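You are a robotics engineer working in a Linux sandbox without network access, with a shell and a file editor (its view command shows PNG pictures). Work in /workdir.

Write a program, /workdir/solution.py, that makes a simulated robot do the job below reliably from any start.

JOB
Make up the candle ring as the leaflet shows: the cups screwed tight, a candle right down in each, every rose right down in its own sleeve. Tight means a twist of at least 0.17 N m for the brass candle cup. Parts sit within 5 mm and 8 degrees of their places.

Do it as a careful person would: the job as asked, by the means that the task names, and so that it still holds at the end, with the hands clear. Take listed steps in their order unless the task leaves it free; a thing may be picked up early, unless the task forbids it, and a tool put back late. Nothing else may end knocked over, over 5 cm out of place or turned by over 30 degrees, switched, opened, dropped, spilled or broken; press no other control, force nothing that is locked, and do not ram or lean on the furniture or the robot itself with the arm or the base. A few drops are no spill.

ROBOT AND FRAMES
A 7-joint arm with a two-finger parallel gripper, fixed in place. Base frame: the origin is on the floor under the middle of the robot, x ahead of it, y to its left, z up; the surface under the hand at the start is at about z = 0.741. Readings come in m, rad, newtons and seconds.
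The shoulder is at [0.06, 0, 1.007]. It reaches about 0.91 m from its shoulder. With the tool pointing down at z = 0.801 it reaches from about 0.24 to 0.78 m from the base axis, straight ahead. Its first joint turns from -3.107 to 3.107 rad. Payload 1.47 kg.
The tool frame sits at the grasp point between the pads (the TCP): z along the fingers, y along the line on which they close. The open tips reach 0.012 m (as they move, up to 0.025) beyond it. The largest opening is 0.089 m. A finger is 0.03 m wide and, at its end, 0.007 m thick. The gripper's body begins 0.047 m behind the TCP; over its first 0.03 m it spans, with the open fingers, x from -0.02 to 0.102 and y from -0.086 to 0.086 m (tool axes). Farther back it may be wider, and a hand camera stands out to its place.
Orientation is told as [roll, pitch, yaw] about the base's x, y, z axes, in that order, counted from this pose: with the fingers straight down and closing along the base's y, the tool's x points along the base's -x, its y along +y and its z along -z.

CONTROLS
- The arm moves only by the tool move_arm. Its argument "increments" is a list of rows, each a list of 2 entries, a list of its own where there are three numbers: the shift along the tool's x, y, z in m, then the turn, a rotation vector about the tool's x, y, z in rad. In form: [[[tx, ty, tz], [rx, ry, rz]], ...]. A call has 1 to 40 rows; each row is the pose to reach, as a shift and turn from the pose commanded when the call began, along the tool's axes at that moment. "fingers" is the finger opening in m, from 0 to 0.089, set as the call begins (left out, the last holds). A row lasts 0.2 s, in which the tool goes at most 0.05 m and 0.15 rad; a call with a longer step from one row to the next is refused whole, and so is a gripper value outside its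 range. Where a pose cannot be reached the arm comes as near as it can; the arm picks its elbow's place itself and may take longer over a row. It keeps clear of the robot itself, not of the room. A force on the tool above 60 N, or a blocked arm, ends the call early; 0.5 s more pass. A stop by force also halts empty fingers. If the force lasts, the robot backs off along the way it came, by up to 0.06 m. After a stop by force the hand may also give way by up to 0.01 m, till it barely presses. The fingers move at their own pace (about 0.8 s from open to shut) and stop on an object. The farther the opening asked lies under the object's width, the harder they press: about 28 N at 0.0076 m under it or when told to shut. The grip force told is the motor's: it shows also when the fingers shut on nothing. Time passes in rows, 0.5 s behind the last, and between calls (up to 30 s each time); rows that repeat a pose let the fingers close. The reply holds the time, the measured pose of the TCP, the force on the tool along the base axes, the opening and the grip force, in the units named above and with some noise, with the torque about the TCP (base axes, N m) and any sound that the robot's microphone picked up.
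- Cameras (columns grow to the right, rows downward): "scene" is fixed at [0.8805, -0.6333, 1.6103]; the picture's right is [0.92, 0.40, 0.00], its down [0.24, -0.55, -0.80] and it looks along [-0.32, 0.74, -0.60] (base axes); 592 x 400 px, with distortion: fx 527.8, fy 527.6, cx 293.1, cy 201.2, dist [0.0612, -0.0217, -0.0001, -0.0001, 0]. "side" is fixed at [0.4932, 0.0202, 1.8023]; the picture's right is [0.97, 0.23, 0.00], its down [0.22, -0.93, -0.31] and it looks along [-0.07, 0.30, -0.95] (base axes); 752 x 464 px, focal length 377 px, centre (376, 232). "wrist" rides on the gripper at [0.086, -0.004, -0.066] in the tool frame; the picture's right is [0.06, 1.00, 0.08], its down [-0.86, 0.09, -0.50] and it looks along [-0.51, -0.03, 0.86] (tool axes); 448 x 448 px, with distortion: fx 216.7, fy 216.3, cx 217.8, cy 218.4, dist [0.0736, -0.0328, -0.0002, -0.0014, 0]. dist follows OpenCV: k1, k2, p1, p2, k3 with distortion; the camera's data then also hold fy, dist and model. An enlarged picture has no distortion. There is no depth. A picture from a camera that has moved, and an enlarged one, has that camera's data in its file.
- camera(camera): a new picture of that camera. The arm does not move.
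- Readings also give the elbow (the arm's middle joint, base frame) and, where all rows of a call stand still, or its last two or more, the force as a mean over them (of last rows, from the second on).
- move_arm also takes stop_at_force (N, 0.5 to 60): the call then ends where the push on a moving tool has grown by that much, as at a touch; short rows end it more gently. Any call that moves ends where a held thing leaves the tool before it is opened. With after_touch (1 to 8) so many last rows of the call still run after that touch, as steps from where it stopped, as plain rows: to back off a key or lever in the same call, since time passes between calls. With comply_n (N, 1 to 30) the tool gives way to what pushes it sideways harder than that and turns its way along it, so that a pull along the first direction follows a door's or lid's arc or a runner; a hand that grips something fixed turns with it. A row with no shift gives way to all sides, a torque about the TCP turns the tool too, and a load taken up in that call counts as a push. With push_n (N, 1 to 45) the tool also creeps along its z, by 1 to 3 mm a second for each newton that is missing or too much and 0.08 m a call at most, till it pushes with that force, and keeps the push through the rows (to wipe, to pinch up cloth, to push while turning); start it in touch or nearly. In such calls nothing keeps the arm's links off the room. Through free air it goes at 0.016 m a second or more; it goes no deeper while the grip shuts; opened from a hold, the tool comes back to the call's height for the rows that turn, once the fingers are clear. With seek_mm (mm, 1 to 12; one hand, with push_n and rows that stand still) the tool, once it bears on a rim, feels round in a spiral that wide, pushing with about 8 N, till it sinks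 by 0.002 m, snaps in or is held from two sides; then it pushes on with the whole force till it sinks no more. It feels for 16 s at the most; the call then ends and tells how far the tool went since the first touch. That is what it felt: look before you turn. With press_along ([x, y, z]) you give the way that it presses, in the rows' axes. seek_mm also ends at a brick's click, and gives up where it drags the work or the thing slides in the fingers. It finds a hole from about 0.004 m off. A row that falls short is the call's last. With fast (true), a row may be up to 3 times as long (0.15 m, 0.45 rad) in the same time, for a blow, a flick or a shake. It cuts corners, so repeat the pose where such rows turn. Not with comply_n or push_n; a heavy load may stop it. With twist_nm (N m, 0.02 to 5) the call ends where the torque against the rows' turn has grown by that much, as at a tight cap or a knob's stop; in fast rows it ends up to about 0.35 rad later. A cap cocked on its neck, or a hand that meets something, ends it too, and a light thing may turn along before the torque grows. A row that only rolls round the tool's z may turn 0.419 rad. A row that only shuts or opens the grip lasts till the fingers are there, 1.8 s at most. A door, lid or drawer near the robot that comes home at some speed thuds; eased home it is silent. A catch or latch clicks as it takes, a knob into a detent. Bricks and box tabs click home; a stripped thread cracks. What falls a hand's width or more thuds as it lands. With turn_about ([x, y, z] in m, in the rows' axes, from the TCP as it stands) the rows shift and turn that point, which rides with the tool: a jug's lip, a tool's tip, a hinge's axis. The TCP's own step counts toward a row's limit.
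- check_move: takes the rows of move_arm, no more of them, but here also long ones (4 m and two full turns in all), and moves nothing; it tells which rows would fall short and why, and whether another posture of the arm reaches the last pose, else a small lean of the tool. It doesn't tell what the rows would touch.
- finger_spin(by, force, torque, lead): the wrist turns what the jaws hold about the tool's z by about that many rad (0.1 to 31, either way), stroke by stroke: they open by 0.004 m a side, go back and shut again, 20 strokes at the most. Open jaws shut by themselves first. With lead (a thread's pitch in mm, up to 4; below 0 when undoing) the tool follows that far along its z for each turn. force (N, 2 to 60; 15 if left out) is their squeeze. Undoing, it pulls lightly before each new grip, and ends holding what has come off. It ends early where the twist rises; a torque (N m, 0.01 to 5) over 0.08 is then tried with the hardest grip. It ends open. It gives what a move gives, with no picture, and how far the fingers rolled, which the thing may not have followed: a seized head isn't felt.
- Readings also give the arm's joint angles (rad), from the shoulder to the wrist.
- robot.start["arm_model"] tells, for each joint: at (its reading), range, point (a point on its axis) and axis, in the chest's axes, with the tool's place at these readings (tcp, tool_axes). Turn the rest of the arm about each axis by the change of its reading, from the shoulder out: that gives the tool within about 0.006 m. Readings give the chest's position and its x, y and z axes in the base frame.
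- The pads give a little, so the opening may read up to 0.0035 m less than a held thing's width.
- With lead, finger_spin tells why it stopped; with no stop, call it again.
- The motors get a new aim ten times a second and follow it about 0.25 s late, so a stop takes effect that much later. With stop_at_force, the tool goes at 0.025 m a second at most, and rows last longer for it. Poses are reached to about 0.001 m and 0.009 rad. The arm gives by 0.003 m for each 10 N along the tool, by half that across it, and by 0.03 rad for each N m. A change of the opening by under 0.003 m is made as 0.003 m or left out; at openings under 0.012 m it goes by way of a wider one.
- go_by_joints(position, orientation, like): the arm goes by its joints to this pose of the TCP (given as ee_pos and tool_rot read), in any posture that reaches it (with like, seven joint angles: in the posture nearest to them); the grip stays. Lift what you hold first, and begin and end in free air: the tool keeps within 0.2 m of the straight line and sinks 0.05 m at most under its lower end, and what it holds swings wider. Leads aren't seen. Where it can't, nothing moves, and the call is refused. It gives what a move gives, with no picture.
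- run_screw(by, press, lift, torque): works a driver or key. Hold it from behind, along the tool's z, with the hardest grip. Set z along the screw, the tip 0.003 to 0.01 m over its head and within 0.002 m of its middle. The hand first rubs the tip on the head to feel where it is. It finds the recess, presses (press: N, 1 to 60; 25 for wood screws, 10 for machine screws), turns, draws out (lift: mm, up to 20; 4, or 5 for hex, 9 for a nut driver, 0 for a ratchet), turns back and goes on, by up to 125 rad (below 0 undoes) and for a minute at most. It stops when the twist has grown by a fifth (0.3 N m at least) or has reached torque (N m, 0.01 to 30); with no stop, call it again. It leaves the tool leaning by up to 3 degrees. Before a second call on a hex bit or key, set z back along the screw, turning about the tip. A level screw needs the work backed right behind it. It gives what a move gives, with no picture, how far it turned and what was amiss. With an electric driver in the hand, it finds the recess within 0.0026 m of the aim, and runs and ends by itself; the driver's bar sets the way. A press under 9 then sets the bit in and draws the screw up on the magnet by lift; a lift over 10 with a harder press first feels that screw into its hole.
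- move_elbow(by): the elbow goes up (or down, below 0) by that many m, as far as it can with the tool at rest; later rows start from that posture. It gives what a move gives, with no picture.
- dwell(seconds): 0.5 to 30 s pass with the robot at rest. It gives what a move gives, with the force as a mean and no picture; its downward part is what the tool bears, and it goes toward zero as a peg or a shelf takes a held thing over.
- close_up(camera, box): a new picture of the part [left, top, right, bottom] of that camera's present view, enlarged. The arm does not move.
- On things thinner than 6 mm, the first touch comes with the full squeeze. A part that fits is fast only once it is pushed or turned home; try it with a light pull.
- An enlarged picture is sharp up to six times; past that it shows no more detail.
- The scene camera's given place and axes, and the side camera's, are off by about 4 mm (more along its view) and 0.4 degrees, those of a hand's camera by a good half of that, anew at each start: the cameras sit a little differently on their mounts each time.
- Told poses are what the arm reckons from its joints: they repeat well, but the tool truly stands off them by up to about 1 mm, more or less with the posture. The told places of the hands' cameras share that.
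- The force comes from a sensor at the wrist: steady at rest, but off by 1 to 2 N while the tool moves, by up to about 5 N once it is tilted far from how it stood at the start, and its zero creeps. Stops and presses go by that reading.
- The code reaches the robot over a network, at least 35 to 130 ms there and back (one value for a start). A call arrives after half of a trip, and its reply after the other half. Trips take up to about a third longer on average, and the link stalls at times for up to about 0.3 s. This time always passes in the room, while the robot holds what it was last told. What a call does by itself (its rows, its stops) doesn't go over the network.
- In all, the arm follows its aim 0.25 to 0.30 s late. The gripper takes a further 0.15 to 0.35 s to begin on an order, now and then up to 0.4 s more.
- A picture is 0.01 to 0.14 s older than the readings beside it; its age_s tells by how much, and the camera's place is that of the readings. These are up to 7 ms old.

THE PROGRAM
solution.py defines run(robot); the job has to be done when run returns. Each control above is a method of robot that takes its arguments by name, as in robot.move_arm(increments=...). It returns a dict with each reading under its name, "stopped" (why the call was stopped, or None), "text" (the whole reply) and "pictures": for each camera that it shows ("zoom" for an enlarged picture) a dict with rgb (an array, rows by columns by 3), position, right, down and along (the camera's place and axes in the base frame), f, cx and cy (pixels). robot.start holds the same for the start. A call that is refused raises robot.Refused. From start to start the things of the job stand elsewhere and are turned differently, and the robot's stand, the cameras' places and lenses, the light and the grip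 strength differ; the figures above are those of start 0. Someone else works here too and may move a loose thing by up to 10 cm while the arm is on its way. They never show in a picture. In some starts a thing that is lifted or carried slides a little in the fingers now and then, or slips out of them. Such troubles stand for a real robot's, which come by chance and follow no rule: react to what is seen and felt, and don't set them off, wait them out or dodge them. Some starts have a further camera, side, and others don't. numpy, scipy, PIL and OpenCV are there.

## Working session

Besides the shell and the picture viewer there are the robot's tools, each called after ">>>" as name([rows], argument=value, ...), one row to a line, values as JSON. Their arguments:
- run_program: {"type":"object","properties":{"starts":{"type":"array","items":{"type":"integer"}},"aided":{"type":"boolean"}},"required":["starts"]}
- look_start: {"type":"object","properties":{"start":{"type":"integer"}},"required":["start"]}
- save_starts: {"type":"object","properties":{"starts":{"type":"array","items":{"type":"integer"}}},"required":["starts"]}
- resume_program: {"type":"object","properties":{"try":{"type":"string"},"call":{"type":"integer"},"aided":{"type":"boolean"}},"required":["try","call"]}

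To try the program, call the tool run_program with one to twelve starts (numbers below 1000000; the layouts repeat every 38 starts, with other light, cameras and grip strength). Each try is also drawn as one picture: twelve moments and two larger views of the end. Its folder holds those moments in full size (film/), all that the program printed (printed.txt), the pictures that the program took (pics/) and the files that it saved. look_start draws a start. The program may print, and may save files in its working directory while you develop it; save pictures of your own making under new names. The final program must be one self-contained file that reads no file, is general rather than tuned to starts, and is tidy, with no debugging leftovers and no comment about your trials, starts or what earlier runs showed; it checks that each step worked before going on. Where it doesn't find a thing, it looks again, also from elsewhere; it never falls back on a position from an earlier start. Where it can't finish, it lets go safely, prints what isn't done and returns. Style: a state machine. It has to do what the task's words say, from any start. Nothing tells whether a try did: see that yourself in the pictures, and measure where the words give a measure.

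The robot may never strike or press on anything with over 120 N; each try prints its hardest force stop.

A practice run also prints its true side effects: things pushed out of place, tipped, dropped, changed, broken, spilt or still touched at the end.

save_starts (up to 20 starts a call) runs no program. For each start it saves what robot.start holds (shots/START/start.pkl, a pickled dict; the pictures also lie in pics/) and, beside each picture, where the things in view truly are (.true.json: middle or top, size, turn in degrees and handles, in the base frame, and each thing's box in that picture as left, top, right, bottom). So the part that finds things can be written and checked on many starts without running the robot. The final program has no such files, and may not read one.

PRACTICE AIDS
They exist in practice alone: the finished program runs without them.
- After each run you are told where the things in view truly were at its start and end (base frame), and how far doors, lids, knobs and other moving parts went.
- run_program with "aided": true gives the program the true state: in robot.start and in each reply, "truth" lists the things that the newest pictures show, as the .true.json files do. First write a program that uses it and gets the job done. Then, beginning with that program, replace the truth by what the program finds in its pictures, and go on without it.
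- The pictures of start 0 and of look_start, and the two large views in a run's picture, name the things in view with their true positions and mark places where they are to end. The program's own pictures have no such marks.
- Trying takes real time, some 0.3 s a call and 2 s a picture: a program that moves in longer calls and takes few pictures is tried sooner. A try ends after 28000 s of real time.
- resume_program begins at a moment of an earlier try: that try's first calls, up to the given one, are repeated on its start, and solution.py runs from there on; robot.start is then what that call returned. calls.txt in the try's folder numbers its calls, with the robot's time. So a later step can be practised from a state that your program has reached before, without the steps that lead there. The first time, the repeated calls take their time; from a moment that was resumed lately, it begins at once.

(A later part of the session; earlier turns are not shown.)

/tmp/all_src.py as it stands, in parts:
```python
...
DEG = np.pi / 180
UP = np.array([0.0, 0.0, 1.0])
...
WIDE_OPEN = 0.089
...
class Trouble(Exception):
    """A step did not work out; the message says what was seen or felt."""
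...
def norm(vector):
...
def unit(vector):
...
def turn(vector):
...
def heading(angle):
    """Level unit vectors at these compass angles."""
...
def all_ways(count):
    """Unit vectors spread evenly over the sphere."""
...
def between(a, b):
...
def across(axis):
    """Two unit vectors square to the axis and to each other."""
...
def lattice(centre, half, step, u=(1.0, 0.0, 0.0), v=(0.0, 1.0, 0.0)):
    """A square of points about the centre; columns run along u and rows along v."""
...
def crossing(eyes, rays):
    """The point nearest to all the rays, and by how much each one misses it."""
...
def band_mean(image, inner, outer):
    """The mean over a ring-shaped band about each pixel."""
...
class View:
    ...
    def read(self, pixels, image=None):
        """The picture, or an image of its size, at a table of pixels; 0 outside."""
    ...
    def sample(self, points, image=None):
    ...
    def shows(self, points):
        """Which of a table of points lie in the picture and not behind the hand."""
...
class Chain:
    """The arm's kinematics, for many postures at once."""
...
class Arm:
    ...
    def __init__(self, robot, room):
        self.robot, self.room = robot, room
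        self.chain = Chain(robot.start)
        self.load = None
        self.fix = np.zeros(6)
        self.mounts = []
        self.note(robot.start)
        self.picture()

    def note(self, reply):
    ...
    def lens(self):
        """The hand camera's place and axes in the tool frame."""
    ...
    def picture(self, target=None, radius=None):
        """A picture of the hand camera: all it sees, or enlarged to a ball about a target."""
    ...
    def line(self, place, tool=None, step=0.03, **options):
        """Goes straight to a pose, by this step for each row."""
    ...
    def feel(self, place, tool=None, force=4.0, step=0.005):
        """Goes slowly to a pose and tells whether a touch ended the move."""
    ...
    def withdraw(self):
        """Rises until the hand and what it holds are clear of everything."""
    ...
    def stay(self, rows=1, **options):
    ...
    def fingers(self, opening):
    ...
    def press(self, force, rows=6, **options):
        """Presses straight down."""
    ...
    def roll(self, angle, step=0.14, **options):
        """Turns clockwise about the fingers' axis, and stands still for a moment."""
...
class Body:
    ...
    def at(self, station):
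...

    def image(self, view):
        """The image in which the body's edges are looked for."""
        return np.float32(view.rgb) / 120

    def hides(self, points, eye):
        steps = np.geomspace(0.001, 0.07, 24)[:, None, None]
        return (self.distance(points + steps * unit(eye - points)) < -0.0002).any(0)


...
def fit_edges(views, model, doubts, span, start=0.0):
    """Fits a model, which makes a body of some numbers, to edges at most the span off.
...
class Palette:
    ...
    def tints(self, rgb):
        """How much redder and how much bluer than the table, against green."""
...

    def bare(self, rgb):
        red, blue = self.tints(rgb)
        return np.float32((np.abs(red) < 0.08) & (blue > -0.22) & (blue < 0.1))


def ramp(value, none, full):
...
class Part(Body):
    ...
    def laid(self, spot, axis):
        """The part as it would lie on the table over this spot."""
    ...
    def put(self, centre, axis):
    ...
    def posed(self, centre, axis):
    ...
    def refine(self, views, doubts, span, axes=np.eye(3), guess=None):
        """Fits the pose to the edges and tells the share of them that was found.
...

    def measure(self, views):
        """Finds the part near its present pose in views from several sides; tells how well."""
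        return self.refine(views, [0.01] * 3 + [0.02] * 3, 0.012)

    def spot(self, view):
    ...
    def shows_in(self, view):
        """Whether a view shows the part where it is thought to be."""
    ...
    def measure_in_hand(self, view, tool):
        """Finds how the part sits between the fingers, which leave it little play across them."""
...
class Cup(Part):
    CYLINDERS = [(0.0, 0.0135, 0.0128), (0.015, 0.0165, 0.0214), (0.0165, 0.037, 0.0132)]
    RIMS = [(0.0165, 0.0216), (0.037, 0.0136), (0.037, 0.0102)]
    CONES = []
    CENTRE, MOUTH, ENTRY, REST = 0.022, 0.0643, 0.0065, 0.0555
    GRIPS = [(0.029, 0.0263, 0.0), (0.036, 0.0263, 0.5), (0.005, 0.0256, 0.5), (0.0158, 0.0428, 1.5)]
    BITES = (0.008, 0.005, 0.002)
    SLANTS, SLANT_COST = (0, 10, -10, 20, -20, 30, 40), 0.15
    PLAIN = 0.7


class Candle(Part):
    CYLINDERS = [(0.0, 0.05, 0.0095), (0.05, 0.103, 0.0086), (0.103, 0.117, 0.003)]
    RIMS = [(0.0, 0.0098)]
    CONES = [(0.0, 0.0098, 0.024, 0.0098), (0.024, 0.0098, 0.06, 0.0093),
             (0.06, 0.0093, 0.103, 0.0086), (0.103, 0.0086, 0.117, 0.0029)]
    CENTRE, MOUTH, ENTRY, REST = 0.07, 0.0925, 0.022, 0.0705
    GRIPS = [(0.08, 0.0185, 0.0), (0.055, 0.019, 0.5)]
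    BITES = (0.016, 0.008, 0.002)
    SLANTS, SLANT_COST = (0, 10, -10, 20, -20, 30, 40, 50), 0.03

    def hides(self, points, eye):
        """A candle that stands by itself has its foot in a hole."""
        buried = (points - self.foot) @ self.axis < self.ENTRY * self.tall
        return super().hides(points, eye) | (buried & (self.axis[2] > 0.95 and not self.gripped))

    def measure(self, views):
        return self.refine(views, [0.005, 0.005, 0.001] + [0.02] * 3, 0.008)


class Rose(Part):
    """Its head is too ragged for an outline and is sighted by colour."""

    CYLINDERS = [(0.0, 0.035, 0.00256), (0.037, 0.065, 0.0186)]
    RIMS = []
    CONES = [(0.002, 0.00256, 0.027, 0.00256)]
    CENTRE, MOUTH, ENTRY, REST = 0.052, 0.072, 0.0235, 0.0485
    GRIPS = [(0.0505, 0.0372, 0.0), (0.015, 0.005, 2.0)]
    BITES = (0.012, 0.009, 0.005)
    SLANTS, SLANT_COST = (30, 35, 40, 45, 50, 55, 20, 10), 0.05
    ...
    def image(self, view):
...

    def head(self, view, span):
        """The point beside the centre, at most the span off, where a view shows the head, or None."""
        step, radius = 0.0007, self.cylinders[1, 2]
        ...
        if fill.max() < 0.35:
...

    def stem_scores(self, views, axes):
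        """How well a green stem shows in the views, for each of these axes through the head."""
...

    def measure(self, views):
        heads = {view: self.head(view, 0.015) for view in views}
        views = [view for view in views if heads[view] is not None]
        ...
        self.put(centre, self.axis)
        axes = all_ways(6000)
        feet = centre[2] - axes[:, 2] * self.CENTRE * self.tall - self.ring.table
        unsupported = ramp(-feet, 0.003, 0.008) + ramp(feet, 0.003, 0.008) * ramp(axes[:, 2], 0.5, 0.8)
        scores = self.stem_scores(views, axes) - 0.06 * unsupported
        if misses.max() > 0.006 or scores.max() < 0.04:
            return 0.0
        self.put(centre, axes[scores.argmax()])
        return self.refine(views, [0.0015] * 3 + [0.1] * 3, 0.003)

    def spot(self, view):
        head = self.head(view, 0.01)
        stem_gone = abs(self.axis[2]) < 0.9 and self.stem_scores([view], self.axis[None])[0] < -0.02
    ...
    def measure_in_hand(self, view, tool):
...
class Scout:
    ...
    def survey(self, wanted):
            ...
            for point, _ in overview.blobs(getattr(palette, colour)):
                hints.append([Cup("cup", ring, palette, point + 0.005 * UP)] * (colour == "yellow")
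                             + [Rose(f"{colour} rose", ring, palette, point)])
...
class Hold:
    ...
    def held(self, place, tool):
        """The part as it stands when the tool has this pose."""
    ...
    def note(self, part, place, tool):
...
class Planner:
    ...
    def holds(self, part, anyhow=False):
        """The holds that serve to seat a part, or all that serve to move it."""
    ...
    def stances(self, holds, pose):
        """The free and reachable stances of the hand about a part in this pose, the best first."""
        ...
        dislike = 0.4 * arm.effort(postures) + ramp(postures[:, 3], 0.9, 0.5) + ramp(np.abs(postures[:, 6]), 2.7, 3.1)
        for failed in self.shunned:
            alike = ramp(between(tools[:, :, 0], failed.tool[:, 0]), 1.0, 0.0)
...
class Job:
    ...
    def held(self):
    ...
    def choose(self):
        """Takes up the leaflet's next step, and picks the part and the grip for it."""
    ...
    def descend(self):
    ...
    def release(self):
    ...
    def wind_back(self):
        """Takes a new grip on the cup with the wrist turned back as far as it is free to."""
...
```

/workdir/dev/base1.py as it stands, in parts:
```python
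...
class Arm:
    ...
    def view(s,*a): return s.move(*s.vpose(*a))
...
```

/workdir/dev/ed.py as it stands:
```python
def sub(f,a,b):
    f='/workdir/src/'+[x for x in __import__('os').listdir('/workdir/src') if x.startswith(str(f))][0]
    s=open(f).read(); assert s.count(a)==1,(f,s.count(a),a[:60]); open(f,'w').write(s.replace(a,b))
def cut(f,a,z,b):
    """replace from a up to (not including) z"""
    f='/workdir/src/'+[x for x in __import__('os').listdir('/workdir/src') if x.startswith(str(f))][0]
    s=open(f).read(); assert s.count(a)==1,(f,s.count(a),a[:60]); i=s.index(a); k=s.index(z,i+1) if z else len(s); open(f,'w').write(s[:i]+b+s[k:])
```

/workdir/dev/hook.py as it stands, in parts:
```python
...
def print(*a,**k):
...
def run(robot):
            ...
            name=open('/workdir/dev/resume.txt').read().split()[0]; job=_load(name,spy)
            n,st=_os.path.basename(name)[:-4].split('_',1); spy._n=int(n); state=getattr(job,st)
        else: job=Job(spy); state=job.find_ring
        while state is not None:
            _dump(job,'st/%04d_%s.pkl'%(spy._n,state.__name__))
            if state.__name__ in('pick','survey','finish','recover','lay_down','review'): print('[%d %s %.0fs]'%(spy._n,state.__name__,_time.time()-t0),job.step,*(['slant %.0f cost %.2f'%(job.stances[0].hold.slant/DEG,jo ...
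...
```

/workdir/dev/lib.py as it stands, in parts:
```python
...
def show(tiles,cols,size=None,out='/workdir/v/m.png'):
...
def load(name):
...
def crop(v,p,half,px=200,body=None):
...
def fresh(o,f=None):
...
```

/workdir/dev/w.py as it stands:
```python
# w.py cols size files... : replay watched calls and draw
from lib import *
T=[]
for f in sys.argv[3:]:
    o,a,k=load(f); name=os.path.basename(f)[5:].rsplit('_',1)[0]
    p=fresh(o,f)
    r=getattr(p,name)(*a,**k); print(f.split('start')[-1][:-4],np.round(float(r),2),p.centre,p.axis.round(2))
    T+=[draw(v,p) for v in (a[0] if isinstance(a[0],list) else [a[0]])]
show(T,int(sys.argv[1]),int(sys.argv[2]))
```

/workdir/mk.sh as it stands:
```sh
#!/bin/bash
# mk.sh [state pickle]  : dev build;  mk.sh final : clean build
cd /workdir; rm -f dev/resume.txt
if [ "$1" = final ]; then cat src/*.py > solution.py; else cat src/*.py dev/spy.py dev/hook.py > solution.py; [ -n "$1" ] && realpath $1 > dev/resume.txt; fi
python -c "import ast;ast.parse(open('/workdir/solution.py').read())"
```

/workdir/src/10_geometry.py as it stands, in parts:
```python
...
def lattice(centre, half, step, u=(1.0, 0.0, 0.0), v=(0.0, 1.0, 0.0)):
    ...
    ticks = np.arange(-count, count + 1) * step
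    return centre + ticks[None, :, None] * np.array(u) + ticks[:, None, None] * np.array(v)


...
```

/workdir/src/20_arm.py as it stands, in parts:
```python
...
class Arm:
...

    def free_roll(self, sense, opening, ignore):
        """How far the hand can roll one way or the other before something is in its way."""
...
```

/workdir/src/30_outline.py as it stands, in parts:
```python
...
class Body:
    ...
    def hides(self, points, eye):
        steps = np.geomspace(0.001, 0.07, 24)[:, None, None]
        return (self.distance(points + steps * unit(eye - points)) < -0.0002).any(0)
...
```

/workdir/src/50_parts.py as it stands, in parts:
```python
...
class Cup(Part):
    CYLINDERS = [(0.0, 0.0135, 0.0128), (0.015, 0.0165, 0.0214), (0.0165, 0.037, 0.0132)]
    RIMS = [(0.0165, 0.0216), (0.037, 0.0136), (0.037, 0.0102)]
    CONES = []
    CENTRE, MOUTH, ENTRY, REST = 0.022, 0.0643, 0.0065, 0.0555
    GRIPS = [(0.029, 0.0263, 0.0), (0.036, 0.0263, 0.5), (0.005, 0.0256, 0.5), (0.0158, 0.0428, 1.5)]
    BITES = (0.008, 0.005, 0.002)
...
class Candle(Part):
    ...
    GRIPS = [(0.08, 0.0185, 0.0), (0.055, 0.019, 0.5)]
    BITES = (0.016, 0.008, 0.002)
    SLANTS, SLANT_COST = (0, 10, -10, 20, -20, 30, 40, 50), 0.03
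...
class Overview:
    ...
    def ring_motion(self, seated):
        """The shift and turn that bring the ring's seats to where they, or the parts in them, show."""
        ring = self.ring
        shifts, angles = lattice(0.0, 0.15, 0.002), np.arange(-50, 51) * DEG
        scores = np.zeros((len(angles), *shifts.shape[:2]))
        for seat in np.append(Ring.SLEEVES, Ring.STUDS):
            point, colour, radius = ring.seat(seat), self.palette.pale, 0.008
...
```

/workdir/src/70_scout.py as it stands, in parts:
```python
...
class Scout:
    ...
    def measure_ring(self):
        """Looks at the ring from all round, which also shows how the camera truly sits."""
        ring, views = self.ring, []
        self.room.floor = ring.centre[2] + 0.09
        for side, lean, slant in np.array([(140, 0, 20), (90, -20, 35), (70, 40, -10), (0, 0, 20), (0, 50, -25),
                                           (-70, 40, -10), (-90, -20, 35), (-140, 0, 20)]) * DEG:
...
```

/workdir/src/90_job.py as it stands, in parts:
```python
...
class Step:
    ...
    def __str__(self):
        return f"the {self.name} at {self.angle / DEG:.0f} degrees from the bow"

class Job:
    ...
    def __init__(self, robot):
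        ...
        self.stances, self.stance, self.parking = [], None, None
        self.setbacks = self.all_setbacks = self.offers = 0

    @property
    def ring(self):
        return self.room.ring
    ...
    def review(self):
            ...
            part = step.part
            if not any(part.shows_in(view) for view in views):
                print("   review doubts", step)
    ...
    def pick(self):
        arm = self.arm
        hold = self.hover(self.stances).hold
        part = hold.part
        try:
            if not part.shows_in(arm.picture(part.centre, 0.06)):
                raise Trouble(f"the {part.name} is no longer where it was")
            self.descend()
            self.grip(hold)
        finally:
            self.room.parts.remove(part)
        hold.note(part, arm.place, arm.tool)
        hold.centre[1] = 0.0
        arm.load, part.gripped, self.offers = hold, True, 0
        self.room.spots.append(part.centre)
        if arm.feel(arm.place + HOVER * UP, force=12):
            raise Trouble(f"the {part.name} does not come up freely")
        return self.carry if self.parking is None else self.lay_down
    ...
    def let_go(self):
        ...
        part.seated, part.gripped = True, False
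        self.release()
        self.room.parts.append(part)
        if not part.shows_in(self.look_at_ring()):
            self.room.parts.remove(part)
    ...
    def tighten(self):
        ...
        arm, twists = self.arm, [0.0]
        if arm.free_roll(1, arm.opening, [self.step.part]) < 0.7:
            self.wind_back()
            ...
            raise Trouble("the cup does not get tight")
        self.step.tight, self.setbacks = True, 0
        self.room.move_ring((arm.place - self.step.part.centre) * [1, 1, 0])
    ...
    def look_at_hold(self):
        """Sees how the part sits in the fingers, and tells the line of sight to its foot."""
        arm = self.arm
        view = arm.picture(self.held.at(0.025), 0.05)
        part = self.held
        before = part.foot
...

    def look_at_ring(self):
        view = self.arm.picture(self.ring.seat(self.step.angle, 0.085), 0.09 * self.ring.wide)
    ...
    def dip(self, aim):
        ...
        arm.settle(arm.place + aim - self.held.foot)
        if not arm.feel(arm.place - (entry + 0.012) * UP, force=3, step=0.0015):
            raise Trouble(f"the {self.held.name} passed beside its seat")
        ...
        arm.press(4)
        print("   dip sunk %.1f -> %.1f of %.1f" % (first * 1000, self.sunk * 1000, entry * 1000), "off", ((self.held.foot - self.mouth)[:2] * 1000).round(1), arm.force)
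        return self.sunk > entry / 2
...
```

View /workdir/v/m.png

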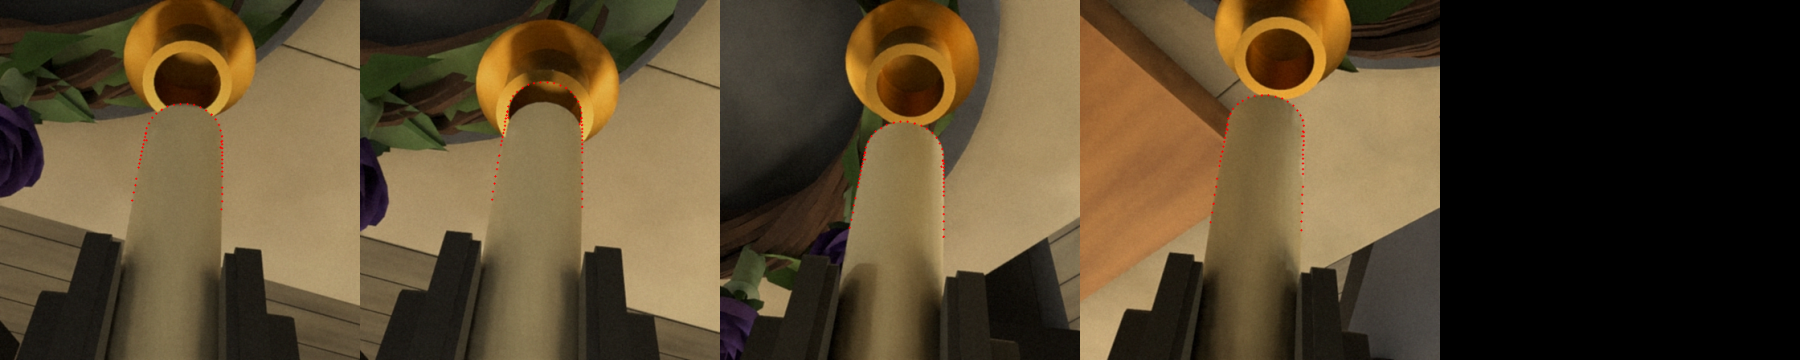

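```bash
cd /workdir/dev && python - <<'E'
from ed import *
sub(50,'''    def measure(self, views):
        """Finds the part near its present pose in views from several sides; tells how well."""
        return self.refine(views, [0.01] * 3 + [0.02] * 3, 0.012)
''','''    def patch(self, view, span):
        """The point beside the centre, at most the span off, where a view shows the part's colour, or None."""
        step, radius = 0.0007, 0.0186 * self.wide
        grid = lattice(self.centre, span + 1.6 * radius, step, *across(unit(self.centre - view.eye)))
        colour = self.colour(view.sample(grid)) * view.shows(grid)
        fill = band_mean(colour, 0, radius / step) - band_mean(colour, 1.3 * radius / step, 1.6 * radius / step)
        fill *= norm(grid - self.centre) < span
        if fill.max() < 0.35:
            return None
        colour *= norm(grid - grid[np.unravel_index(fill.argmax(), fill.shape)]) < 1.35 * radius
        return np.tensordot(colour, grid) / colour.sum()

    def centre_on_colour(self, views):
        """Moves the part to where the views show its colour, and tells which of them do."""
        rays = {view: unit(patch - view.eye) for view in views if (patch := self.patch(view, 0.015)) is not None}
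        while len(rays) > 1:
            centre, misses = crossing([view.eye for view in rays], list(rays.values()))
            if misses.max() < 0.005:
                self.put(centre, self.axis)
                return list(rays)
            del rays[list(rays)[misses.argmax()]]
        return []
''')
cut(50,'    def head(self','    def stem_scores(','')
cut(50,'''        heads = {view''','''        axes = all_ways(6000)''','''        views = self.centre_on_colour(views)
        if not views:
            return 0.0
''')
sub(50,'feet = centre[2]','feet = self.centre[2]')
sub(50,'''misses.max() > 0.006 or scores.max() < 0.04:
            return 0.0
        self.put(centre,''','''scores.max() < 0.04:
            return 0.0
        self.put(self.centre,''')
sub(50,'head = self.head(view, 0.01)','head = self.patch(view, 0.01)')
sub(50,'''    PLAIN = 0.7
''','''    PLAIN = 0.7

    def shape_scores(self, view, axes):
        """How well the cup's silhouette covers the brass in a view, for each of these axes."""
        plane = np.array(across(unit(self.centre - view.eye)))
        grid = lattice(self.centre, 0.032, 0.0016, *plane)
        brass = ((self.colour(view.sample(grid)) - 0.5) * view.shows(grid)).ravel()
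        shadows = (axes @ plane.T @ [1, 1j])[:, None]
        points = ((grid - self.centre) @ plane.T @ [1, 1j]).ravel() * np.exp(-1j * np.angle(shadows))
        inside = False
        for start, end, radius in self.cylinders:
            middle = (start + end) / 2 - self.CENTRE * self.tall
            beyond = (np.abs(points.real - middle * np.abs(shadows)) - (end - start) / 2 * np.abs(shadows)).clip(0)
            inside = inside | (beyond ** 2 < (radius ** 2 - points.imag ** 2) * (1.001 - np.abs(shadows) ** 2))
        return inside @ brass

    def measure(self, views):
        """Finds the cup, whichever way it lies, in views from several sides; tells how well."""
        tries = [self.posed(self.centre, UP)]
        shares = [tries[0].refine(views, [0.01] * 3 + [0.02] * 3, 0.012)]
        if shares[0] < 0.85 and self.centre_on_colour(views):
            axes = all_ways(1200)
            scores = sum(self.shape_scores(view, axes) for view in views)
            for _ in range(3):
                tries.append(self.posed(self.centre, axes[scores.argmax()]))
                scores[axes @ tries[-1].axis > 0.9] = -np.inf
                shares.append([tries[-1].refine(views, [0.004] * 3 + [0.2] * 3, span) for span in (0.005, 0.001)][-1])
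        best = tries[np.argmax(shares)]
        self.put(best.centre, best.axis)
        return max(shares)
''')
sub(50,'0.022, 0.0643','0.02, 0.0643')
sub(70,'point + 0.005 * UP','point')
sub(50,'''    def hides(self, points, eye):
        """A candle''','''    def image(self, view):
        return super().image(view) * np.float32(self.palette.neutral(view.rgb))[..., None]

    def hides(self, points, eye):
        """A candle''')
sub(40,'''    def bare(''','''    def neutral(self, rgb):
        """Anything as little coloured as wax."""
        red, blue = self.tints(rgb)
        return ramp(np.abs(red), 0.3, 0.15) * ramp(np.abs(blue), 0.55, 0.3)

    def bare(''')
E
cat > t12.py <<'E'
from lib import *
T=[]
for f in sorted(glob.glob('../runs/018_start11/w/*measure_cup*')):
    o,a,k=load(f); o=fresh(o); t=time.time(); r=o.measure(a[0]); print(f[-20:-16],round(r,2),o.centre,o.axis.round(2),round(time.time()-t,1))
    if r>.6 and o.axis[2]<.5:
        base=np.array([(0.0165,.0216),(.037,.0136),(.037,.0102),(0,.0128),(0,.003),(.0135,.0214),(.003,.0128)])
        def model(n):
            p=o.posed(o.centre+n[:3],turn(n[3:6])@o.axis); p.rims=(base+np.r_[np.zeros(6),n[6:14]].reshape(-1,2))*[o.tall,o.wide]
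            p.cones=np.array([[(0.019,0.0134+n[14]),(0.037,0.0134+n[15])]])*[o.tall,o.wide]
            p.cylinders=np.array([(0.0, 0.003, 0.0126),(0.003,0.013,0.0095), (0.0135, 0.0165, 0.0212), (0.0165, 0.037, 0.013)])*[o.tall,o.tall,o.wide]; return p
        n,sh=fit_edges(a[0],model,[.002]*3+[.05]*3+[.0007]*10,0.001); print('   ',(n[6:]*1000).round(1),round(sh,2))
        if len(T)<6: T+=[crop(v,o.centre,0.032,300,model(n)) for v in a[0]]
show(T,6)
E
python t12.py
```

```text
0096 0.98 [0.5344 0.0699 0.6877] [-0.  0.  1.] 0.2
0106 0.98 [ 0.5725 -0.0456  0.6877] [-0.  0.  1.] 0.2
0114 0.99 [ 0.5027 -0.0365  0.6878] [-0.  0.  1.] 0.2
0122 0.5 [0.2215 0.3052 0.6883] [ 0.69 -0.16  0.71] 2.8
0128 0.4 [0.0999 0.4964 0.6893] [-0.09 -0.65 -0.75] 2.6
0288 0.8 [ 0.61   -0.0373  0.6858] [ 0.37  0.87 -0.31] 2.3
    [ 0.1  0.3  0.   0.  -0.3 -0.8 -0.2  0.4 -0.8 -0.6] 0.91
0296 0.37 [0.4016 0.3276 0.712 ] [-0.02 -0.01  1.  ] 0.4
0304 0.36 [0.5859 0.3072 0.7263] [-0.05  0.01  1.  ] 0.4
0428 0.91 [ 0.6105 -0.0378  0.6849] [ 0.37  0.87 -0.31] 2.4
    [-0.1  0.3 -0.1  0.1 -0.4 -0.7 -0.1  0.3 -0.4 -0.4] 0.88
0436 0.31 [0.4073 0.3238 0.7103] [-0.02  0.02  1.  ] 0.4
0485 0.97 [ 0.6098 -0.0381  0.685 ] [ 0.37  0.87 -0.31] 2.3
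    [-0.   0.3 -0.1 -0.1 -0.5 -0.8 -0.1  0.3 -0.5 -0.2] 0.86
0493 0.32 [0.3997 0.3207 0.7118] [0.01 0.01 1.  ] 0.4
0543 0.95 [ 0.6101 -0.0381  0.685 ] [ 0.37  0.87 -0.31] 2.4
    [-0.   0.3 -0.1  0.  -0.5 -0.7 -0.1  0.4 -0.5 -0.2] 0.88
0549 0.35 [0.4036 0.3217 0.7108] [0.01 0.03 1.  ] 0.4
0599 0.92 [ 0.6106 -0.0377  0.685 ] [ 0.37  0.87 -0.31] 2.5
    [-0.1  0.3 -0.2  0.1 -0.4 -0.7 -0.2  0.3 -0.  -0.5] 0.88
0607 0.37 [0.4048 0.3255 0.7127] [0.02 0.04 1.  ] 0.4
0655 0.89 [ 0.6103 -0.0373  0.6858] [ 0.37  0.87 -0.31] 2.3
    [ 0.   0.3 -0.   0.  -0.4 -0.8  0.1  0.2  0.  -0.5] 0.88
0663 0.29 [0.4107 0.3158 0.7256] [-0.    0.05  1.  ] 0.4
0714 0.97 [ 0.6099 -0.0383  0.685 ] [ 0.37  0.87 -0.31] 2.1
    [-0.1  0.3 -0.1 -0.  -0.5 -0.8 -0.1  0.3 -0.6 -0.2] 0.86
0724 0.32 [0.4027 0.3242 0.7119] [-0.    0.02  1.  ] 0.4
0777 0.95 [ 0.6107 -0.0381  0.685 ] [ 0.37  0.87 -0.31] 2.0
    [-0.1  0.3 -0.1  0.  -0.5 -0.8 -0.1  0.3 -0.6 -0.2] 0.87
0785 0.29 [0.4081 0.313  0.7257] [0.03 0.02 1.  ] 0.4
```

View /workdir/v/m.png

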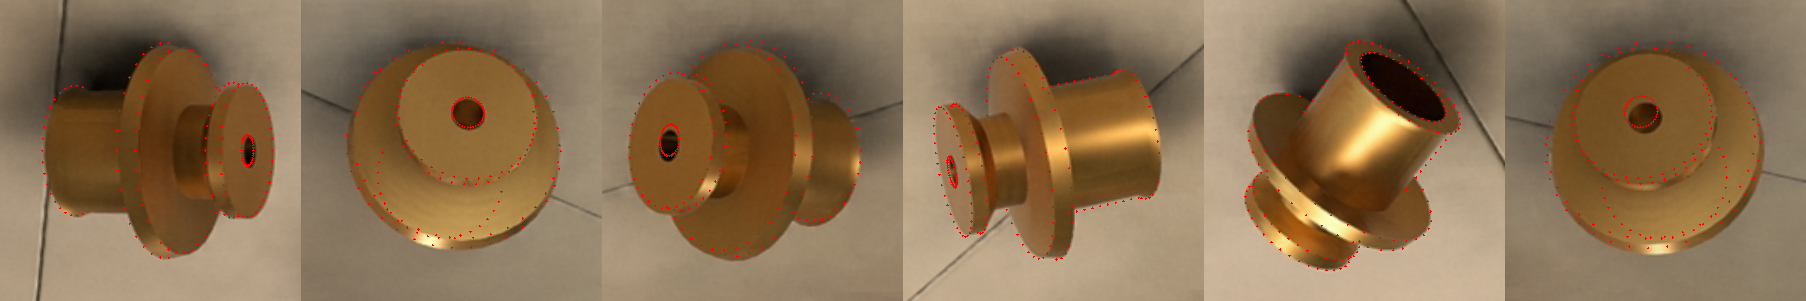

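```bash
cd /workdir/dev && python - <<'E'
from ed import *
sub(50,'''(0.015, 0.0165, 0.0214), (0.0165, 0.037, 0.0132)]
    RIMS = [(0.0165''','''(0.0135, 0.0165, 0.0214), (0.0165, 0.037, 0.0132)]
    RIMS = [(0.0, 0.003), (0.0, 0.013), (0.0165''')
sub(50,'''    PLAIN = 0.7
''','''    PLAIN = 0.65
    TILTS = (0, 58, 108)
''')
sub(50,"(0.0158, 0.0428, 1.5)","(0.015, 0.0428, 1.5)")
sub(50,"(0.005, 0.0256, 0.5)","(0.002, 0.0256, 1.0)")
sub(30,"np.geomspace(0.001, 0.07, 24)","np.linspace(0.03, 0.25, 32)")
sub(30,"[:, None, None]\n        return (self.dist","[:, None, None] ** 2\n        return (self.dist")
cut(90,'''        if arm.free_roll(1, arm.opening, [self.step.part]) < 0.7:''','''        self.step.tight, self''','''        while len(twists) < 70 and min(twists[-2:]) < self.TIGHTEN_TO:
            if arm.free_roll(1, arm.opening, [self.step.part]) == 0:
                self.wind_back()
            arm.roll(0.03 * (twists[-1] < self.TIGHTEN_TO))
            twists.append(arm.torque[2] - self.idle_twist)
        print("   twists", *np.int32(np.round(np.array(twists[1:]) * 100)), "idle", self.idle_twist)
        if np.minimum(twists[1:], twists[:-1]).max() < 1.25 * self.TIGHT:
            raise Trouble("the cup does not get tight")
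''')
sub(90,'''        self.descend()
        return self.screw
''','''        self.descend()
        self.idle_twist = self.arm.twist(4)
        return self.screw
''')
sub(90,'''self.offers = 0

''','''self.offers = 0
        self.idle_twist = 0.0

''')
sub(20,'''    def free_roll(''','''    def twist(self, count):
        """The mean of so many readings of the torque about the upright."""
        return np.mean([(self.stay(2), self.torque[2])[1] for _ in range(count)])

    def free_roll(''')
cut(90,'''        arm = self.arm
        view = arm.picture(self.held.at''','    def look_at_ring','''        arm = self.arm
        for _ in range(4):
            view = arm.picture(self.held.at(0.025), 0.05)
            part = self.held
            share = part.measure_in_hand(view, arm.tool)
            change = norm(part.foot - self.held.foot)
            if change > 0.002 or share < 0.8:
                print("   hold", round(share, 2), ((part.foot - self.held.foot) @ arm.tool * 1000).round(1), (part.axis @ arm.tool).round(2), arm.opening)
            if share > part.PLAIN:
                arm.load.note(part, arm.place, arm.tool)
                if change < 0.002:
                    return unit(part.foot - view.eye)
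            arm.line(arm.place + 0.012 * UP)
        raise Trouble(f"the {part.name} is not seen as it should sit in the fingers")

''')
sub(90,'''        """Sees how the part sits in the fingers, and tells the line of sight to its foot."""''','''        """Sees how the part sits in the fingers, and tells the line of sight to its foot.

        If it seems to have slid, that is checked against another background.
        """''')
cut(90,'''        if not arm.feel(arm.place - (entry''','''        print("   dip''','''        for _ in range(3):
            if not arm.feel(arm.place - (entry + 0.007 - self.sunk) * UP, force=3, step=0.0015):
                raise Trouble(f"the {self.held.name} passed beside its seat")
            first = self.sunk
            arm.press(4)
            if self.sunk < first + 0.001 or self.sunk > entry - 0.001:
                break
''')
sub(90,'''"off", ((self.held.foot - self.mouth)[:2] * 1000).round(1), arm.force)''','''"off", ((self.held.foot - self.mouth)[:2] * 1000).round(1))''')
sub(70,'''        ring, views = self.ring, []
        reach =''','''        ring, views = self.ring, []
        self.arm.fingers(WIDE_OPEN)
        reach =''')
sub(90,'''        ring = self.ring
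        views = self.scout.close_views''','''        ring = self.ring
        self.arm.withdraw()
        self.arm.fingers(WIDE_OPEN)
        views = self.scout.close_views''')
sub(90,'''            if not any(part.shows_in(view) for view in views):''','''            if step.name != "cup" and not any(part.shows_in(view) for view in views):''')
sub(90,'''        self.release()
        return self.survey''','''        self.release()
        arm.withdraw()
        return self.survey''')
E
python t12.py | grep -v '^  ' | cut -c1-10 | tr '\n' ' '; python w.py 5 360 ../runs/018_start1/w/*in_hand_c* | cut -c1-90 | awk '{print $1,$2}' | cut -c5-8,26- | tr '\n' ';'
python - <<'E'
s=open('hook.py').read()
s=s.replace("state=getattr(job,st)\n","""state=getattr(job,st)
            for p in job.room.parts+([job.arm.load.part] if job.arm.load else []):
                q=type(p)(p.name,p.ring,p.palette,p.centre); p.cylinders,p.rims,p.cones=q.cylinders,q.rims,q.cones
""")
open('hook.py','w').write(s)
E
cd ..; ./mk.sh runs/018_start11/st/0380_survey.pkl; sed -n '379,381p' runs/018_start11/calls.txt | cut -c1-100; grep -c REFUSED runs/018_start11/replies.txt; tail -1 runs/018_start11/calls.txt | cut -c1-80
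```

```text
0096 0.96  0106 0.97  0114 0.96  0122 0.42  0128 0.33  0288 0.95  0296 0.32  0304 0.37  0428 0.98  0436 0.26  0485 0.97  0493 0.28  0543 0.98  0549 0.29  0599 0.99  0607 0.26  0655 0.96  0663 0.17  0714 0.98  0724 0.27  0777 0.98  0785 0.32  0156cup 0.98;0163cup 0.98;0215cup 0.96;0222cup 0.98;0279cup 0.95;0286cup 1.0;0509candle 1.0;0516candle 0.94;0527candle 0.98;0534candle 1.0;0550candle 1.0;0557candle 1.0;0574candle 0.98;0581candle 0.92;379 658.8 s move_arm
380 658.9 s close_up
381 661.2 s go_by_joints
0
785 1224.5 s close_up
```

>>> resume_program(try="018_start11", call=380, aided=true)

```text
start 11: the program ran to its end; ended at 663 s after 2 calls; force stops 0; side effects: none; picture: runs/019_start11/film.png
truly, at the start (base frame, m): vine candle ring middle [0.482, 0.27, 0.705], turned -62.0 degrees; cream taper candle middle [0.695, 0.121, 0.74], turned 26.0 degrees; cream taper candle middle [0.723, 0.054, 0.74], turned 128.0 degrees; cream taper candle middle [0.752, -0.013, 0.74], turned -133.0 degrees; pink rose pick middle [0.287, 0.677, 0.685], turned 127.0 degrees; yellow rose pick middle [0.117, 0.481, 0.685], turned -119.0 degrees; purple rose pick middle [0.433, 0.457, 0.685], turned -21.0 degrees; purple rose pick middle [0.397, 0.589, 0.685], turned 45.0 degrees; yellow rose pick middle [0.241, 0.319, 0.685], turned -51.0 degrees; pink rose pick middle [0.195, 0.426, 0.685], turned -80.0 degrees; brass candle cup middle [0.535, 0.07, 0.686], turned 72.0 degrees; brass candle cup middle [0.501, -0.036, 0.686], turned -65.0 degrees; brass candle cup middle [0.572, -0.045, 0.686], turned 46.0 degrees; candle block middle [0.723, 0.054, 0.682], turned -67.0 degrees; word block middle [0.918, -0.016, 0.733], turned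 69.0 degrees
truly, at the end (base frame, m): vine candle ring middle [0.482, 0.27, 0.705], turned -62.0 degrees; cream taper candle middle [0.695, 0.121, 0.74], turned 26.0 degrees; cream taper candle middle [0.723, 0.054, 0.74], turned 128.0 degrees; pink rose pick middle [0.287, 0.677, 0.685], turned 127.0 degrees; yellow rose pick middle [0.117, 0.481, 0.685], turned -119.0 degrees; purple rose pick middle [0.433, 0.457, 0.685], turned -21.0 degrees; purple rose pick middle [0.397, 0.589, 0.685], turned 45.0 degrees; yellow rose pick middle [0.241, 0.319, 0.685], turned -51.0 degrees; pink rose pick middle [0.195, 0.426, 0.685], turned -80.0 degrees; brass candle cup middle [0.609, -0.039, 0.685], turned 165.0 degrees; brass candle cup middle [0.574, 0.319, 0.745], turned -165.0 degrees; brass candle cup middle [0.48, 0.169, 0.745], turned -95.0 degrees; rose pick block middle [0.275, 0.49, 0.681], turned -40.0 degrees
CRASH
```

```bash
cd /workdir && tail -6 runs/019_start11/log.txt
```

```text
           ~~~~~~~~~~~~~~~~^^^^^^^^^^^^^^^^
  File "solution.py", line 321, in picture
    lens = self.robot.start["pictures"]["wrist"]
           ~~~~~~~~~~~~~~~~~~~~~~~~~~~~^^^^^^^^^
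KeyError: 'wrist'
```

```bash
cd /workdir/dev && python - <<'E'
from ed import *
sub(20,'''        lens = self.robot.start["pictures"]["wrist"]
        size = len(lens["rgb"])''','''        lens, size = self.camera, len(self.camera["rgb"])''')
sub(20,'''        self.chain = Chain(robot.start)
''','''        self.chain, self.camera = Chain(robot.start), robot.start["pictures"]["wrist"]
''')
s=open('hook.py').read()
s=s.replace("state=getattr(job,st)\n","""state=getattr(job,st)
            if not hasattr(job.arm,'camera'): job.arm.camera=_pk.load(open('/workdir/shots/%s/start.pkl'%name.split('start')[-1].split('/')[0],'rb'))['pictures']['wrist']
""")
open('hook.py','w').write(s)
E
cat > t13.py <<'E'
from lib import *
j=load('../runs/018_start11/st/0380_survey.pkl'); r=j.ring
def desc(s): return 'cost %.2f slant %.0f width %.0f tilt %.0f'%(s.cost,s.hold.slant/DEG,s.hold.width*1000,between(s.tool[:,2],-UP)/DEG)
for C,name,tilts in ((Cup,'cup',(108,180,58)),(Candle,'candle',(90,))):
  for st in j.steps: st.part,st.tight=(j.room.parts[0],True) if st.name!=name or st.angle<4 else (None,False)
  base=[p for p in j.room.parts if p.name!=name or p.seated]
  for tilt in tilts:
    for h in (67,160,250):
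        c=C(name,r,j.scout.palette,np.array([.61,-.038,.685])).laid(np.array([.61,-.038,.685]),np.cos(tilt*DEG)*UP+np.sin(tilt*DEG)*heading(h*DEG))
        j.room.parts=base+[c]; j.setbacks=j.all_setbacks=0; t=time.time()
        try: j.choose(); print(name,tilt,h,desc(j.stances[0]),j.parking and (j.parking.centre.round(2),j.parking.axis.round(2)),round(time.time()-t,1))
        except Trouble as e: print(tilt,h,e)
E
python t13.py
```

```text
cup 108 67 cost 4.73 slant -165 width 45 tilt 58 (array([0.47, 0.02, 0.69]), array([ 0.67,  0.67, -0.31])) 8.8
108 160 no cup can be gripped as it lies
108 250 no cup can be gripped as it lies
cup 180 67 cost 3.84 slant -135 width 45 tilt 45 (array([0.47, 0.02, 0.69]), array([ 0.95,  0.  , -0.31])) 19.8
cup 180 160 cost 3.84 slant -135 width 45 tilt 45 (array([0.47, 0.02, 0.69]), array([ 0.95,  0.  , -0.31])) 20.4
cup 180 250 cost 3.84 slant -135 width 45 tilt 45 (array([0.47, 0.02, 0.69]), array([ 0.95,  0.  , -0.31])) 19.9
cup 58 67 cost 5.11 slant -105 width 45 tilt 49 (array([0.47, 0.02, 0.69]), array([0.6 , 0.6 , 0.53])) 4.5
58 160 no cup can be gripped as it lies
58 250 no cup can be gripped as it lies
90 67 no candle can be gripped as it lies
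90 160 no candle can be gripped as it lies
90 250 no candle can be gripped as it lies
```

```bash
cd /workdir/dev && sed -i 's/; r=j.ring/; r=j.ring; j.room.field=None/' t13.py && python t13.py
```

```text
cup 108 67 cost 0.95 slant 90 width 28 tilt 18 (array([ 0.54, -0.  ,  0.69]), array([-0.  , -0.85,  0.53])) 6.1
cup 108 160 cost 1.00 slant 90 width 28 tilt 18 (array([ 0.54, -0.  ,  0.69]), array([-0.  , -0.85,  0.53])) 6.6
cup 108 250 cost 1.80 slant 45 width 28 tilt 63 (array([ 0.54, -0.  ,  0.69]), array([0., 0., 1.])) 2.2
cup 180 67 cost 1.60 slant -135 width 27 tilt 45 (array([ 0.54, -0.  ,  0.69]), array([ 0.95,  0.  , -0.31])) 25.4
cup 180 160 cost 1.60 slant -135 width 27 tilt 45 (array([ 0.54, -0.  ,  0.69]), array([ 0.95,  0.  , -0.31])) 25.5
cup 180 250 cost 1.60 slant -135 width 27 tilt 45 (array([ 0.54, -0.  ,  0.69]), array([ 0.95,  0.  , -0.31])) 24.7
cup 58 67 cost 3.53 slant 20 width 28 tilt 39 None 0.4
cup 58 160 cost 0.92 slant 0 width 28 tilt 58 None 0.6
cup 58 250 cost 0.75 slant 0 width 28 tilt 58 None 0.5
candle 90 67 cost 2.65 slant -60 width 20 tilt 30 (array([0.47, 0.02, 0.74]), array([0., 0., 1.])) 1.4
90 160 no candle can be gripped as it lies
candle 90 250 cost 3.03 slant 30 width 19 tilt 60 None 0.1
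```

```bash
cd /workdir/dev && python - <<'E'
from ed import *
sub(80,'''        for failed in self.shunned:''','''        dislike += 2.0 * ramp(between(tools[:, :, 2], -UP), 30 * DEG, 66 * DEG) ** 2
        for failed in self.shunned:''')
from lib import *
j=load('../runs/018_start11/st/0380_survey.pkl'); r=j.ring; j.room.field=None
c=Candle('candle',r,j.scout.palette,np.array([.61,-.038,.685])).laid(np.array([.61,-.038,.685]),heading(160*DEG))
H=j.planner.holds(c,True); print([(round(h.slant/DEG),round(h.cost,1)) for h in H if h.cost<.7 and h.width<.0195])
S=j.planner.stances(H,c); print(sorted({(round(s.hold.slant/DEG),round(s.hold.cost,1)) for s in S}))
print([(p.name,p.centre) for p in j.room.parts if norm(p.centre-c.centre)<.2])
E
```

```text
[(-150, 0.0), (-135, 0.0), (-120, 0.0), (-105, 0.0), (-90, 0.0), (-75, 0.0), (-60, 0.0), (-45, 0.0), (-30, 0.0), (-15, 0.0), (0, 0.0), (15, 0.0), (30, 0.0), (45, 0.0), (60, 0.0), (75, 0.0), (90, 0.0), (105, 0.0), (120, 0.0), (135, 0.0), (-150, 0.3), (-135, 0.3), (-120, 0.3), (-105, 0.3), (-90, 0.3), (-75, 0.3), (-60, 0.3), (-45, 0.3), (-30, 0.3), (-15, 0.3), (0, 0.3), (15, 0.3), (30, 0.3), (45, 0.3), (60, 0.3), (75, 0.3), (90, 0.3), (105, 0.3), (120, 0.3), (135, 0.3), (150, 0.3), (-150, 0.6), (-135, 0.6), (-120, 0.6), (-105, 0.6), (-90, 0.6), (-75, 0.6), (-60, 0.6), (-45, 0.6), (-30, 0.6), (-15, 0.6), (0, 0.6), (15, 0.6), (30, 0.6), (45, 0.6), (60, 0.6), (75, 0.6), (90, 0.6), (105, 0.6), (120, 0.6), (135, 0.6), (150, 0.6)]
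[(-120, 0.6), (-120, 1.1), (-105, 0.6), (-105, 1.1), (-90, 0.6), (-90, 1.1), (-75, 0.6), (-75, 1.1), (-60, 1.1), (45, 0.6), (45, 1.1), (60, 0.6), (60, 1.1), (75, 0.6), (75, 1.1), (90, 0.6), (90, 1.1), (105, 0.6), (105, 1.1), (120, 0.6), (120, 1.1)]
[('candle', array([ 0.7519, -0.0133,  0.7575])), ('candle', array([0.7246, 0.0544, 0.7576])), ('candle', array([0.696 , 0.1213, 0.7583]))]
```

```bash
cd /workdir/dev && python - <<'E'
from ed import *
sub(50,"BITES = (0.016, 0.008, 0.002)","BITES = (0.016, 0.006, 0.003)")
E
cd ..; ./mk.sh runs/018_start11/st/0380_survey.pkl
```

```text
(no output)
```

>>> resume_program(try="018_start11", call=380, aided=true)

```text
start 11: the program ran to its end; ended at 1802 s after 726 calls; force stops 0; side effects: none; picture: runs/020_start11/film.png
truly, at the start (base frame, m): vine candle ring middle [0.482, 0.27, 0.705], turned -62.0 degrees; cream taper candle middle [0.695, 0.121, 0.74], turned 26.0 degrees; cream taper candle middle [0.723, 0.054, 0.74], turned 128.0 degrees; cream taper candle middle [0.752, -0.013, 0.74], turned -133.0 degrees; pink rose pick middle [0.287, 0.677, 0.685], turned 127.0 degrees; yellow rose pick middle [0.117, 0.481, 0.685], turned -119.0 degrees; purple rose pick middle [0.433, 0.457, 0.685], turned -21.0 degrees; purple rose pick middle [0.397, 0.589, 0.685], turned 45.0 degrees; yellow rose pick middle [0.241, 0.319, 0.685], turned -51.0 degrees; pink rose pick middle [0.195, 0.426, 0.685], turned -80.0 degrees; brass candle cup middle [0.535, 0.07, 0.686], turned 72.0 degrees; brass candle cup middle [0.501, -0.036, 0.686], turned -65.0 degrees; brass candle cup middle [0.572, -0.045, 0.686], turned 46.0 degrees; candle block middle [0.723, 0.054, 0.682], turned -67.0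 degrees; word block middle [0.918, -0.016, 0.733], turned 69.0 degrees
truly, at the end (base frame, m): vine candle ring middle [0.492, 0.284, 0.705], turned -57.0 degrees; cream taper candle middle [0.695, 0.121, 0.74], turned 26.0 degrees; cream taper candle middle [0.723, 0.054, 0.74], turned 128.0 degrees; cream taper candle middle [0.752, -0.013, 0.74], turned -133.0 degrees; pink rose pick middle [0.524, 0.382, 0.753], turned 26.0 degrees; yellow rose pick middle [0.564, 0.21, 0.753], turned -130.0 degrees; purple rose pick middle [0.428, 0.459, 0.685], turned -21.0 degrees; purple rose pick middle [0.397, 0.589, 0.685], turned 45.0 degrees; yellow rose pick middle [0.559, 0.01, 0.679], turned -139.0 degrees; pink rose pick middle [0.595, 0.271, 0.753], turned 40.0 degrees; brass candle cup middle [0.402, 0.331, 0.745], turned -57.0 degrees; brass candle cup middle [0.579, 0.341, 0.745], turned -160.0 degrees; brass candle cup middle [0.499, 0.183, 0.745], turned -90.0 degrees; candle block middle [0.723, 0.054, 0.682], turned -67.0 degrees
```

```bash
cd /workdir && grep -v -e 'ring \[' -e 'ring motion' runs/020_start11/log.txt | cut -c1-130 | sed 's/  */ /g; s/ degrees from the bow//' | head -120
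```

```text
[380 survey 0s] the cup at 300
 seen 429 yellow rose 0.0 [ 0.608 -0.041 0.6879] [0. 0. 1.]
 seen 436 yellow rose 0.0 [0.4 0.325 0.7215] [0. 0. 1.]
choose: no loose cup was found
[436 recover 71s] the cup at 300
[436 survey 71s] the cup at 300
 seen 484 cup 0.98 [ 0.6102 -0.0382 0.6856] [ 0.37 0.87 -0.32]
[484 pick 136s] the cup at 300 slant 90 cost 1.43
[492 lay_down 151s] the cup at 300
[497 survey 164s] the cup at 300
 seen 548 cup 0.93 [ 0.5403 -0.0319 0.6897] [-0.64 0.52 0.56]
[548 pick 226s] the cup at 300 slant 0 cost 2.97
 dip sunk 7.4 -> 7.4 of 7.2 off [-0.5 0.4]
 turned 20.2 + of 5.1
 twists 15 15 16 18 19 22 22 24 23 23 26 39 34 idle -0.02
[624 pick 384s] the pink rose at 140 slant 45 cost 3.23
 hover: go_by_joints was refused: it found no way there; nothing moved
 hover: go_by_joints was refused: it found no way there; nothing moved
 hold 1.0 [-2.5 0. 0.9] [-0.69 -0. -0.72] 0.038
 dip sunk 0.5 -> 0.6 of 25.9 off [0.6 0.1]
 dip sunk 26.8 -> 26.8 of 25.9 off [ 1.6 -1.3]
[663 pick 434s] the pink rose at 220 slant -105 cost 0.80
[670 lay_down 445s] the pink rose at 220
lay_down: the hand finds no way there
[670 recover 445s] the pink rose at 220
[670 lay_down 450s] the pink rose at 220
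[675 survey 461s] the pink rose at 220
 seen 722 pink rose 0.89 [0.3053 0.6863 0.6884] [ 0.94 -0.05 0.34]
[722 pick 525s] the pink rose at 220 slant 50 cost 3.04
 dip sunk 23.7 -> 26.0 of 25.9 off [-0. -0.8]
[746 pick 566s] the yellow rose at 100 slant 35 cost 1.73
 hover: go_by_joints was refused: it found no way there; nothing moved
 hover: go_by_joints was refused: it found no way there; nothing moved
 hold 1.0 [-1.8 1.4 0.7] [-0.63 -0.03 -0.78] 0.0387
 dip sunk 25.8 -> 25.9 of 25.9 off [-0. -0.3]
 NOT SHOWN 779 yellow rose
let_go: the yellow rose did not stay in its seat
[779 recover 611s] the yellow rose at 100
[779 survey 611s] the yellow rose at 100
 seen 829 yellow rose 0.46 [0.5474 0.1869 0.7778] [0.34 0.41 0.85]
[829 pick 677s] the yellow rose at 100 slant 55 cost 3.64
 hover: the arm did not get where it was sent: None
line_up: the yellow rose met something on its way to the seat
[848 recover 707s] the yellow rose at 100
 hover: the arm did not get where it was sent: None
 hover: the arm did not get where it was sent: None
 hover: the arm did not get where it was sent: None
 hover: the arm did not get where it was sent: None
 hover: the arm did not get where it was sent: None
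 hover: the arm did not get where it was sent: None
 hover: the arm did not get where it was sent: None
 hover: the arm did not get where it was sent: None
carry: the hand finds no way there
[860 recover 726s] the yellow rose at 100
[860 lay_down 727s] the yellow rose at 100
 hover: go_by_joints was refused: it found no way there; nothing moved
 hover: go_by_joints was refused: it found no way there; nothing moved
lay_down: the hand finds no way there
[860 recover 729s] the yellow rose at 100
[860 lay_down 731s] the yellow rose at 100
[867 survey 746s] the yellow rose at 100
 seen 916 yellow rose 0.0 [0.547 0.191 0.7753] [0. 0. 1.]
 seen 922 yellow rose 1.0 [0.5443 0.0235 0.6873] [-0.71 0.7 0. ]
[922 pick 822s] the yellow rose at 100 slant 45 cost 3.10
 hover: go_by_joints was refused: it found no way there; nothing moved
 hover: go_by_joints was refused: it found no way there; nothing moved
line_up: the yellow rose met something on its way to the seat
[937 recover 844s] the yellow rose at 100
line_up: the ring is no longer where it was
[944 recover 853s] the yellow rose at 100
[944 lay_down 859s] the yellow rose at 100
[949 survey 872s] the yellow rose at 100
 seen 1000 yellow rose 0.39 [0.5579 0.2142 0.7783] [-0.17 -0.83 0.53]
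 seen 1006 yellow rose 0.97 [0.5453 0.0234 0.6878] [-0.66 0.68 0.32]
[1006 pick 948s] the yellow rose at 100 slant 30 cost 2.30
line_up: the yellow rose met something on its way to the seat
[1022 recover 971s] the yellow rose at 100
line_up: the yellow rose met something on its way to the seat
[1032 recover 989s] the yellow rose at 100
[1034 lay_down 998s] the yellow rose at 100
[1040 survey 1013s] the yellow rose at 100
 seen 1090 yellow rose 0.46 [0.5636 0.2062 0.7772] [ 0.23 -0.68 -0.69]
 seen 1098 yellow rose 0.93 [0.5452 0.0234 0.6872] [-0.68 0.66 0.32]
[1098 finish 1091s] the yellow rose at 100
Not done: the yellow rose at 100; the yellow rose at 260 degrees from the bow; the purple rose at 20 degrees 
```

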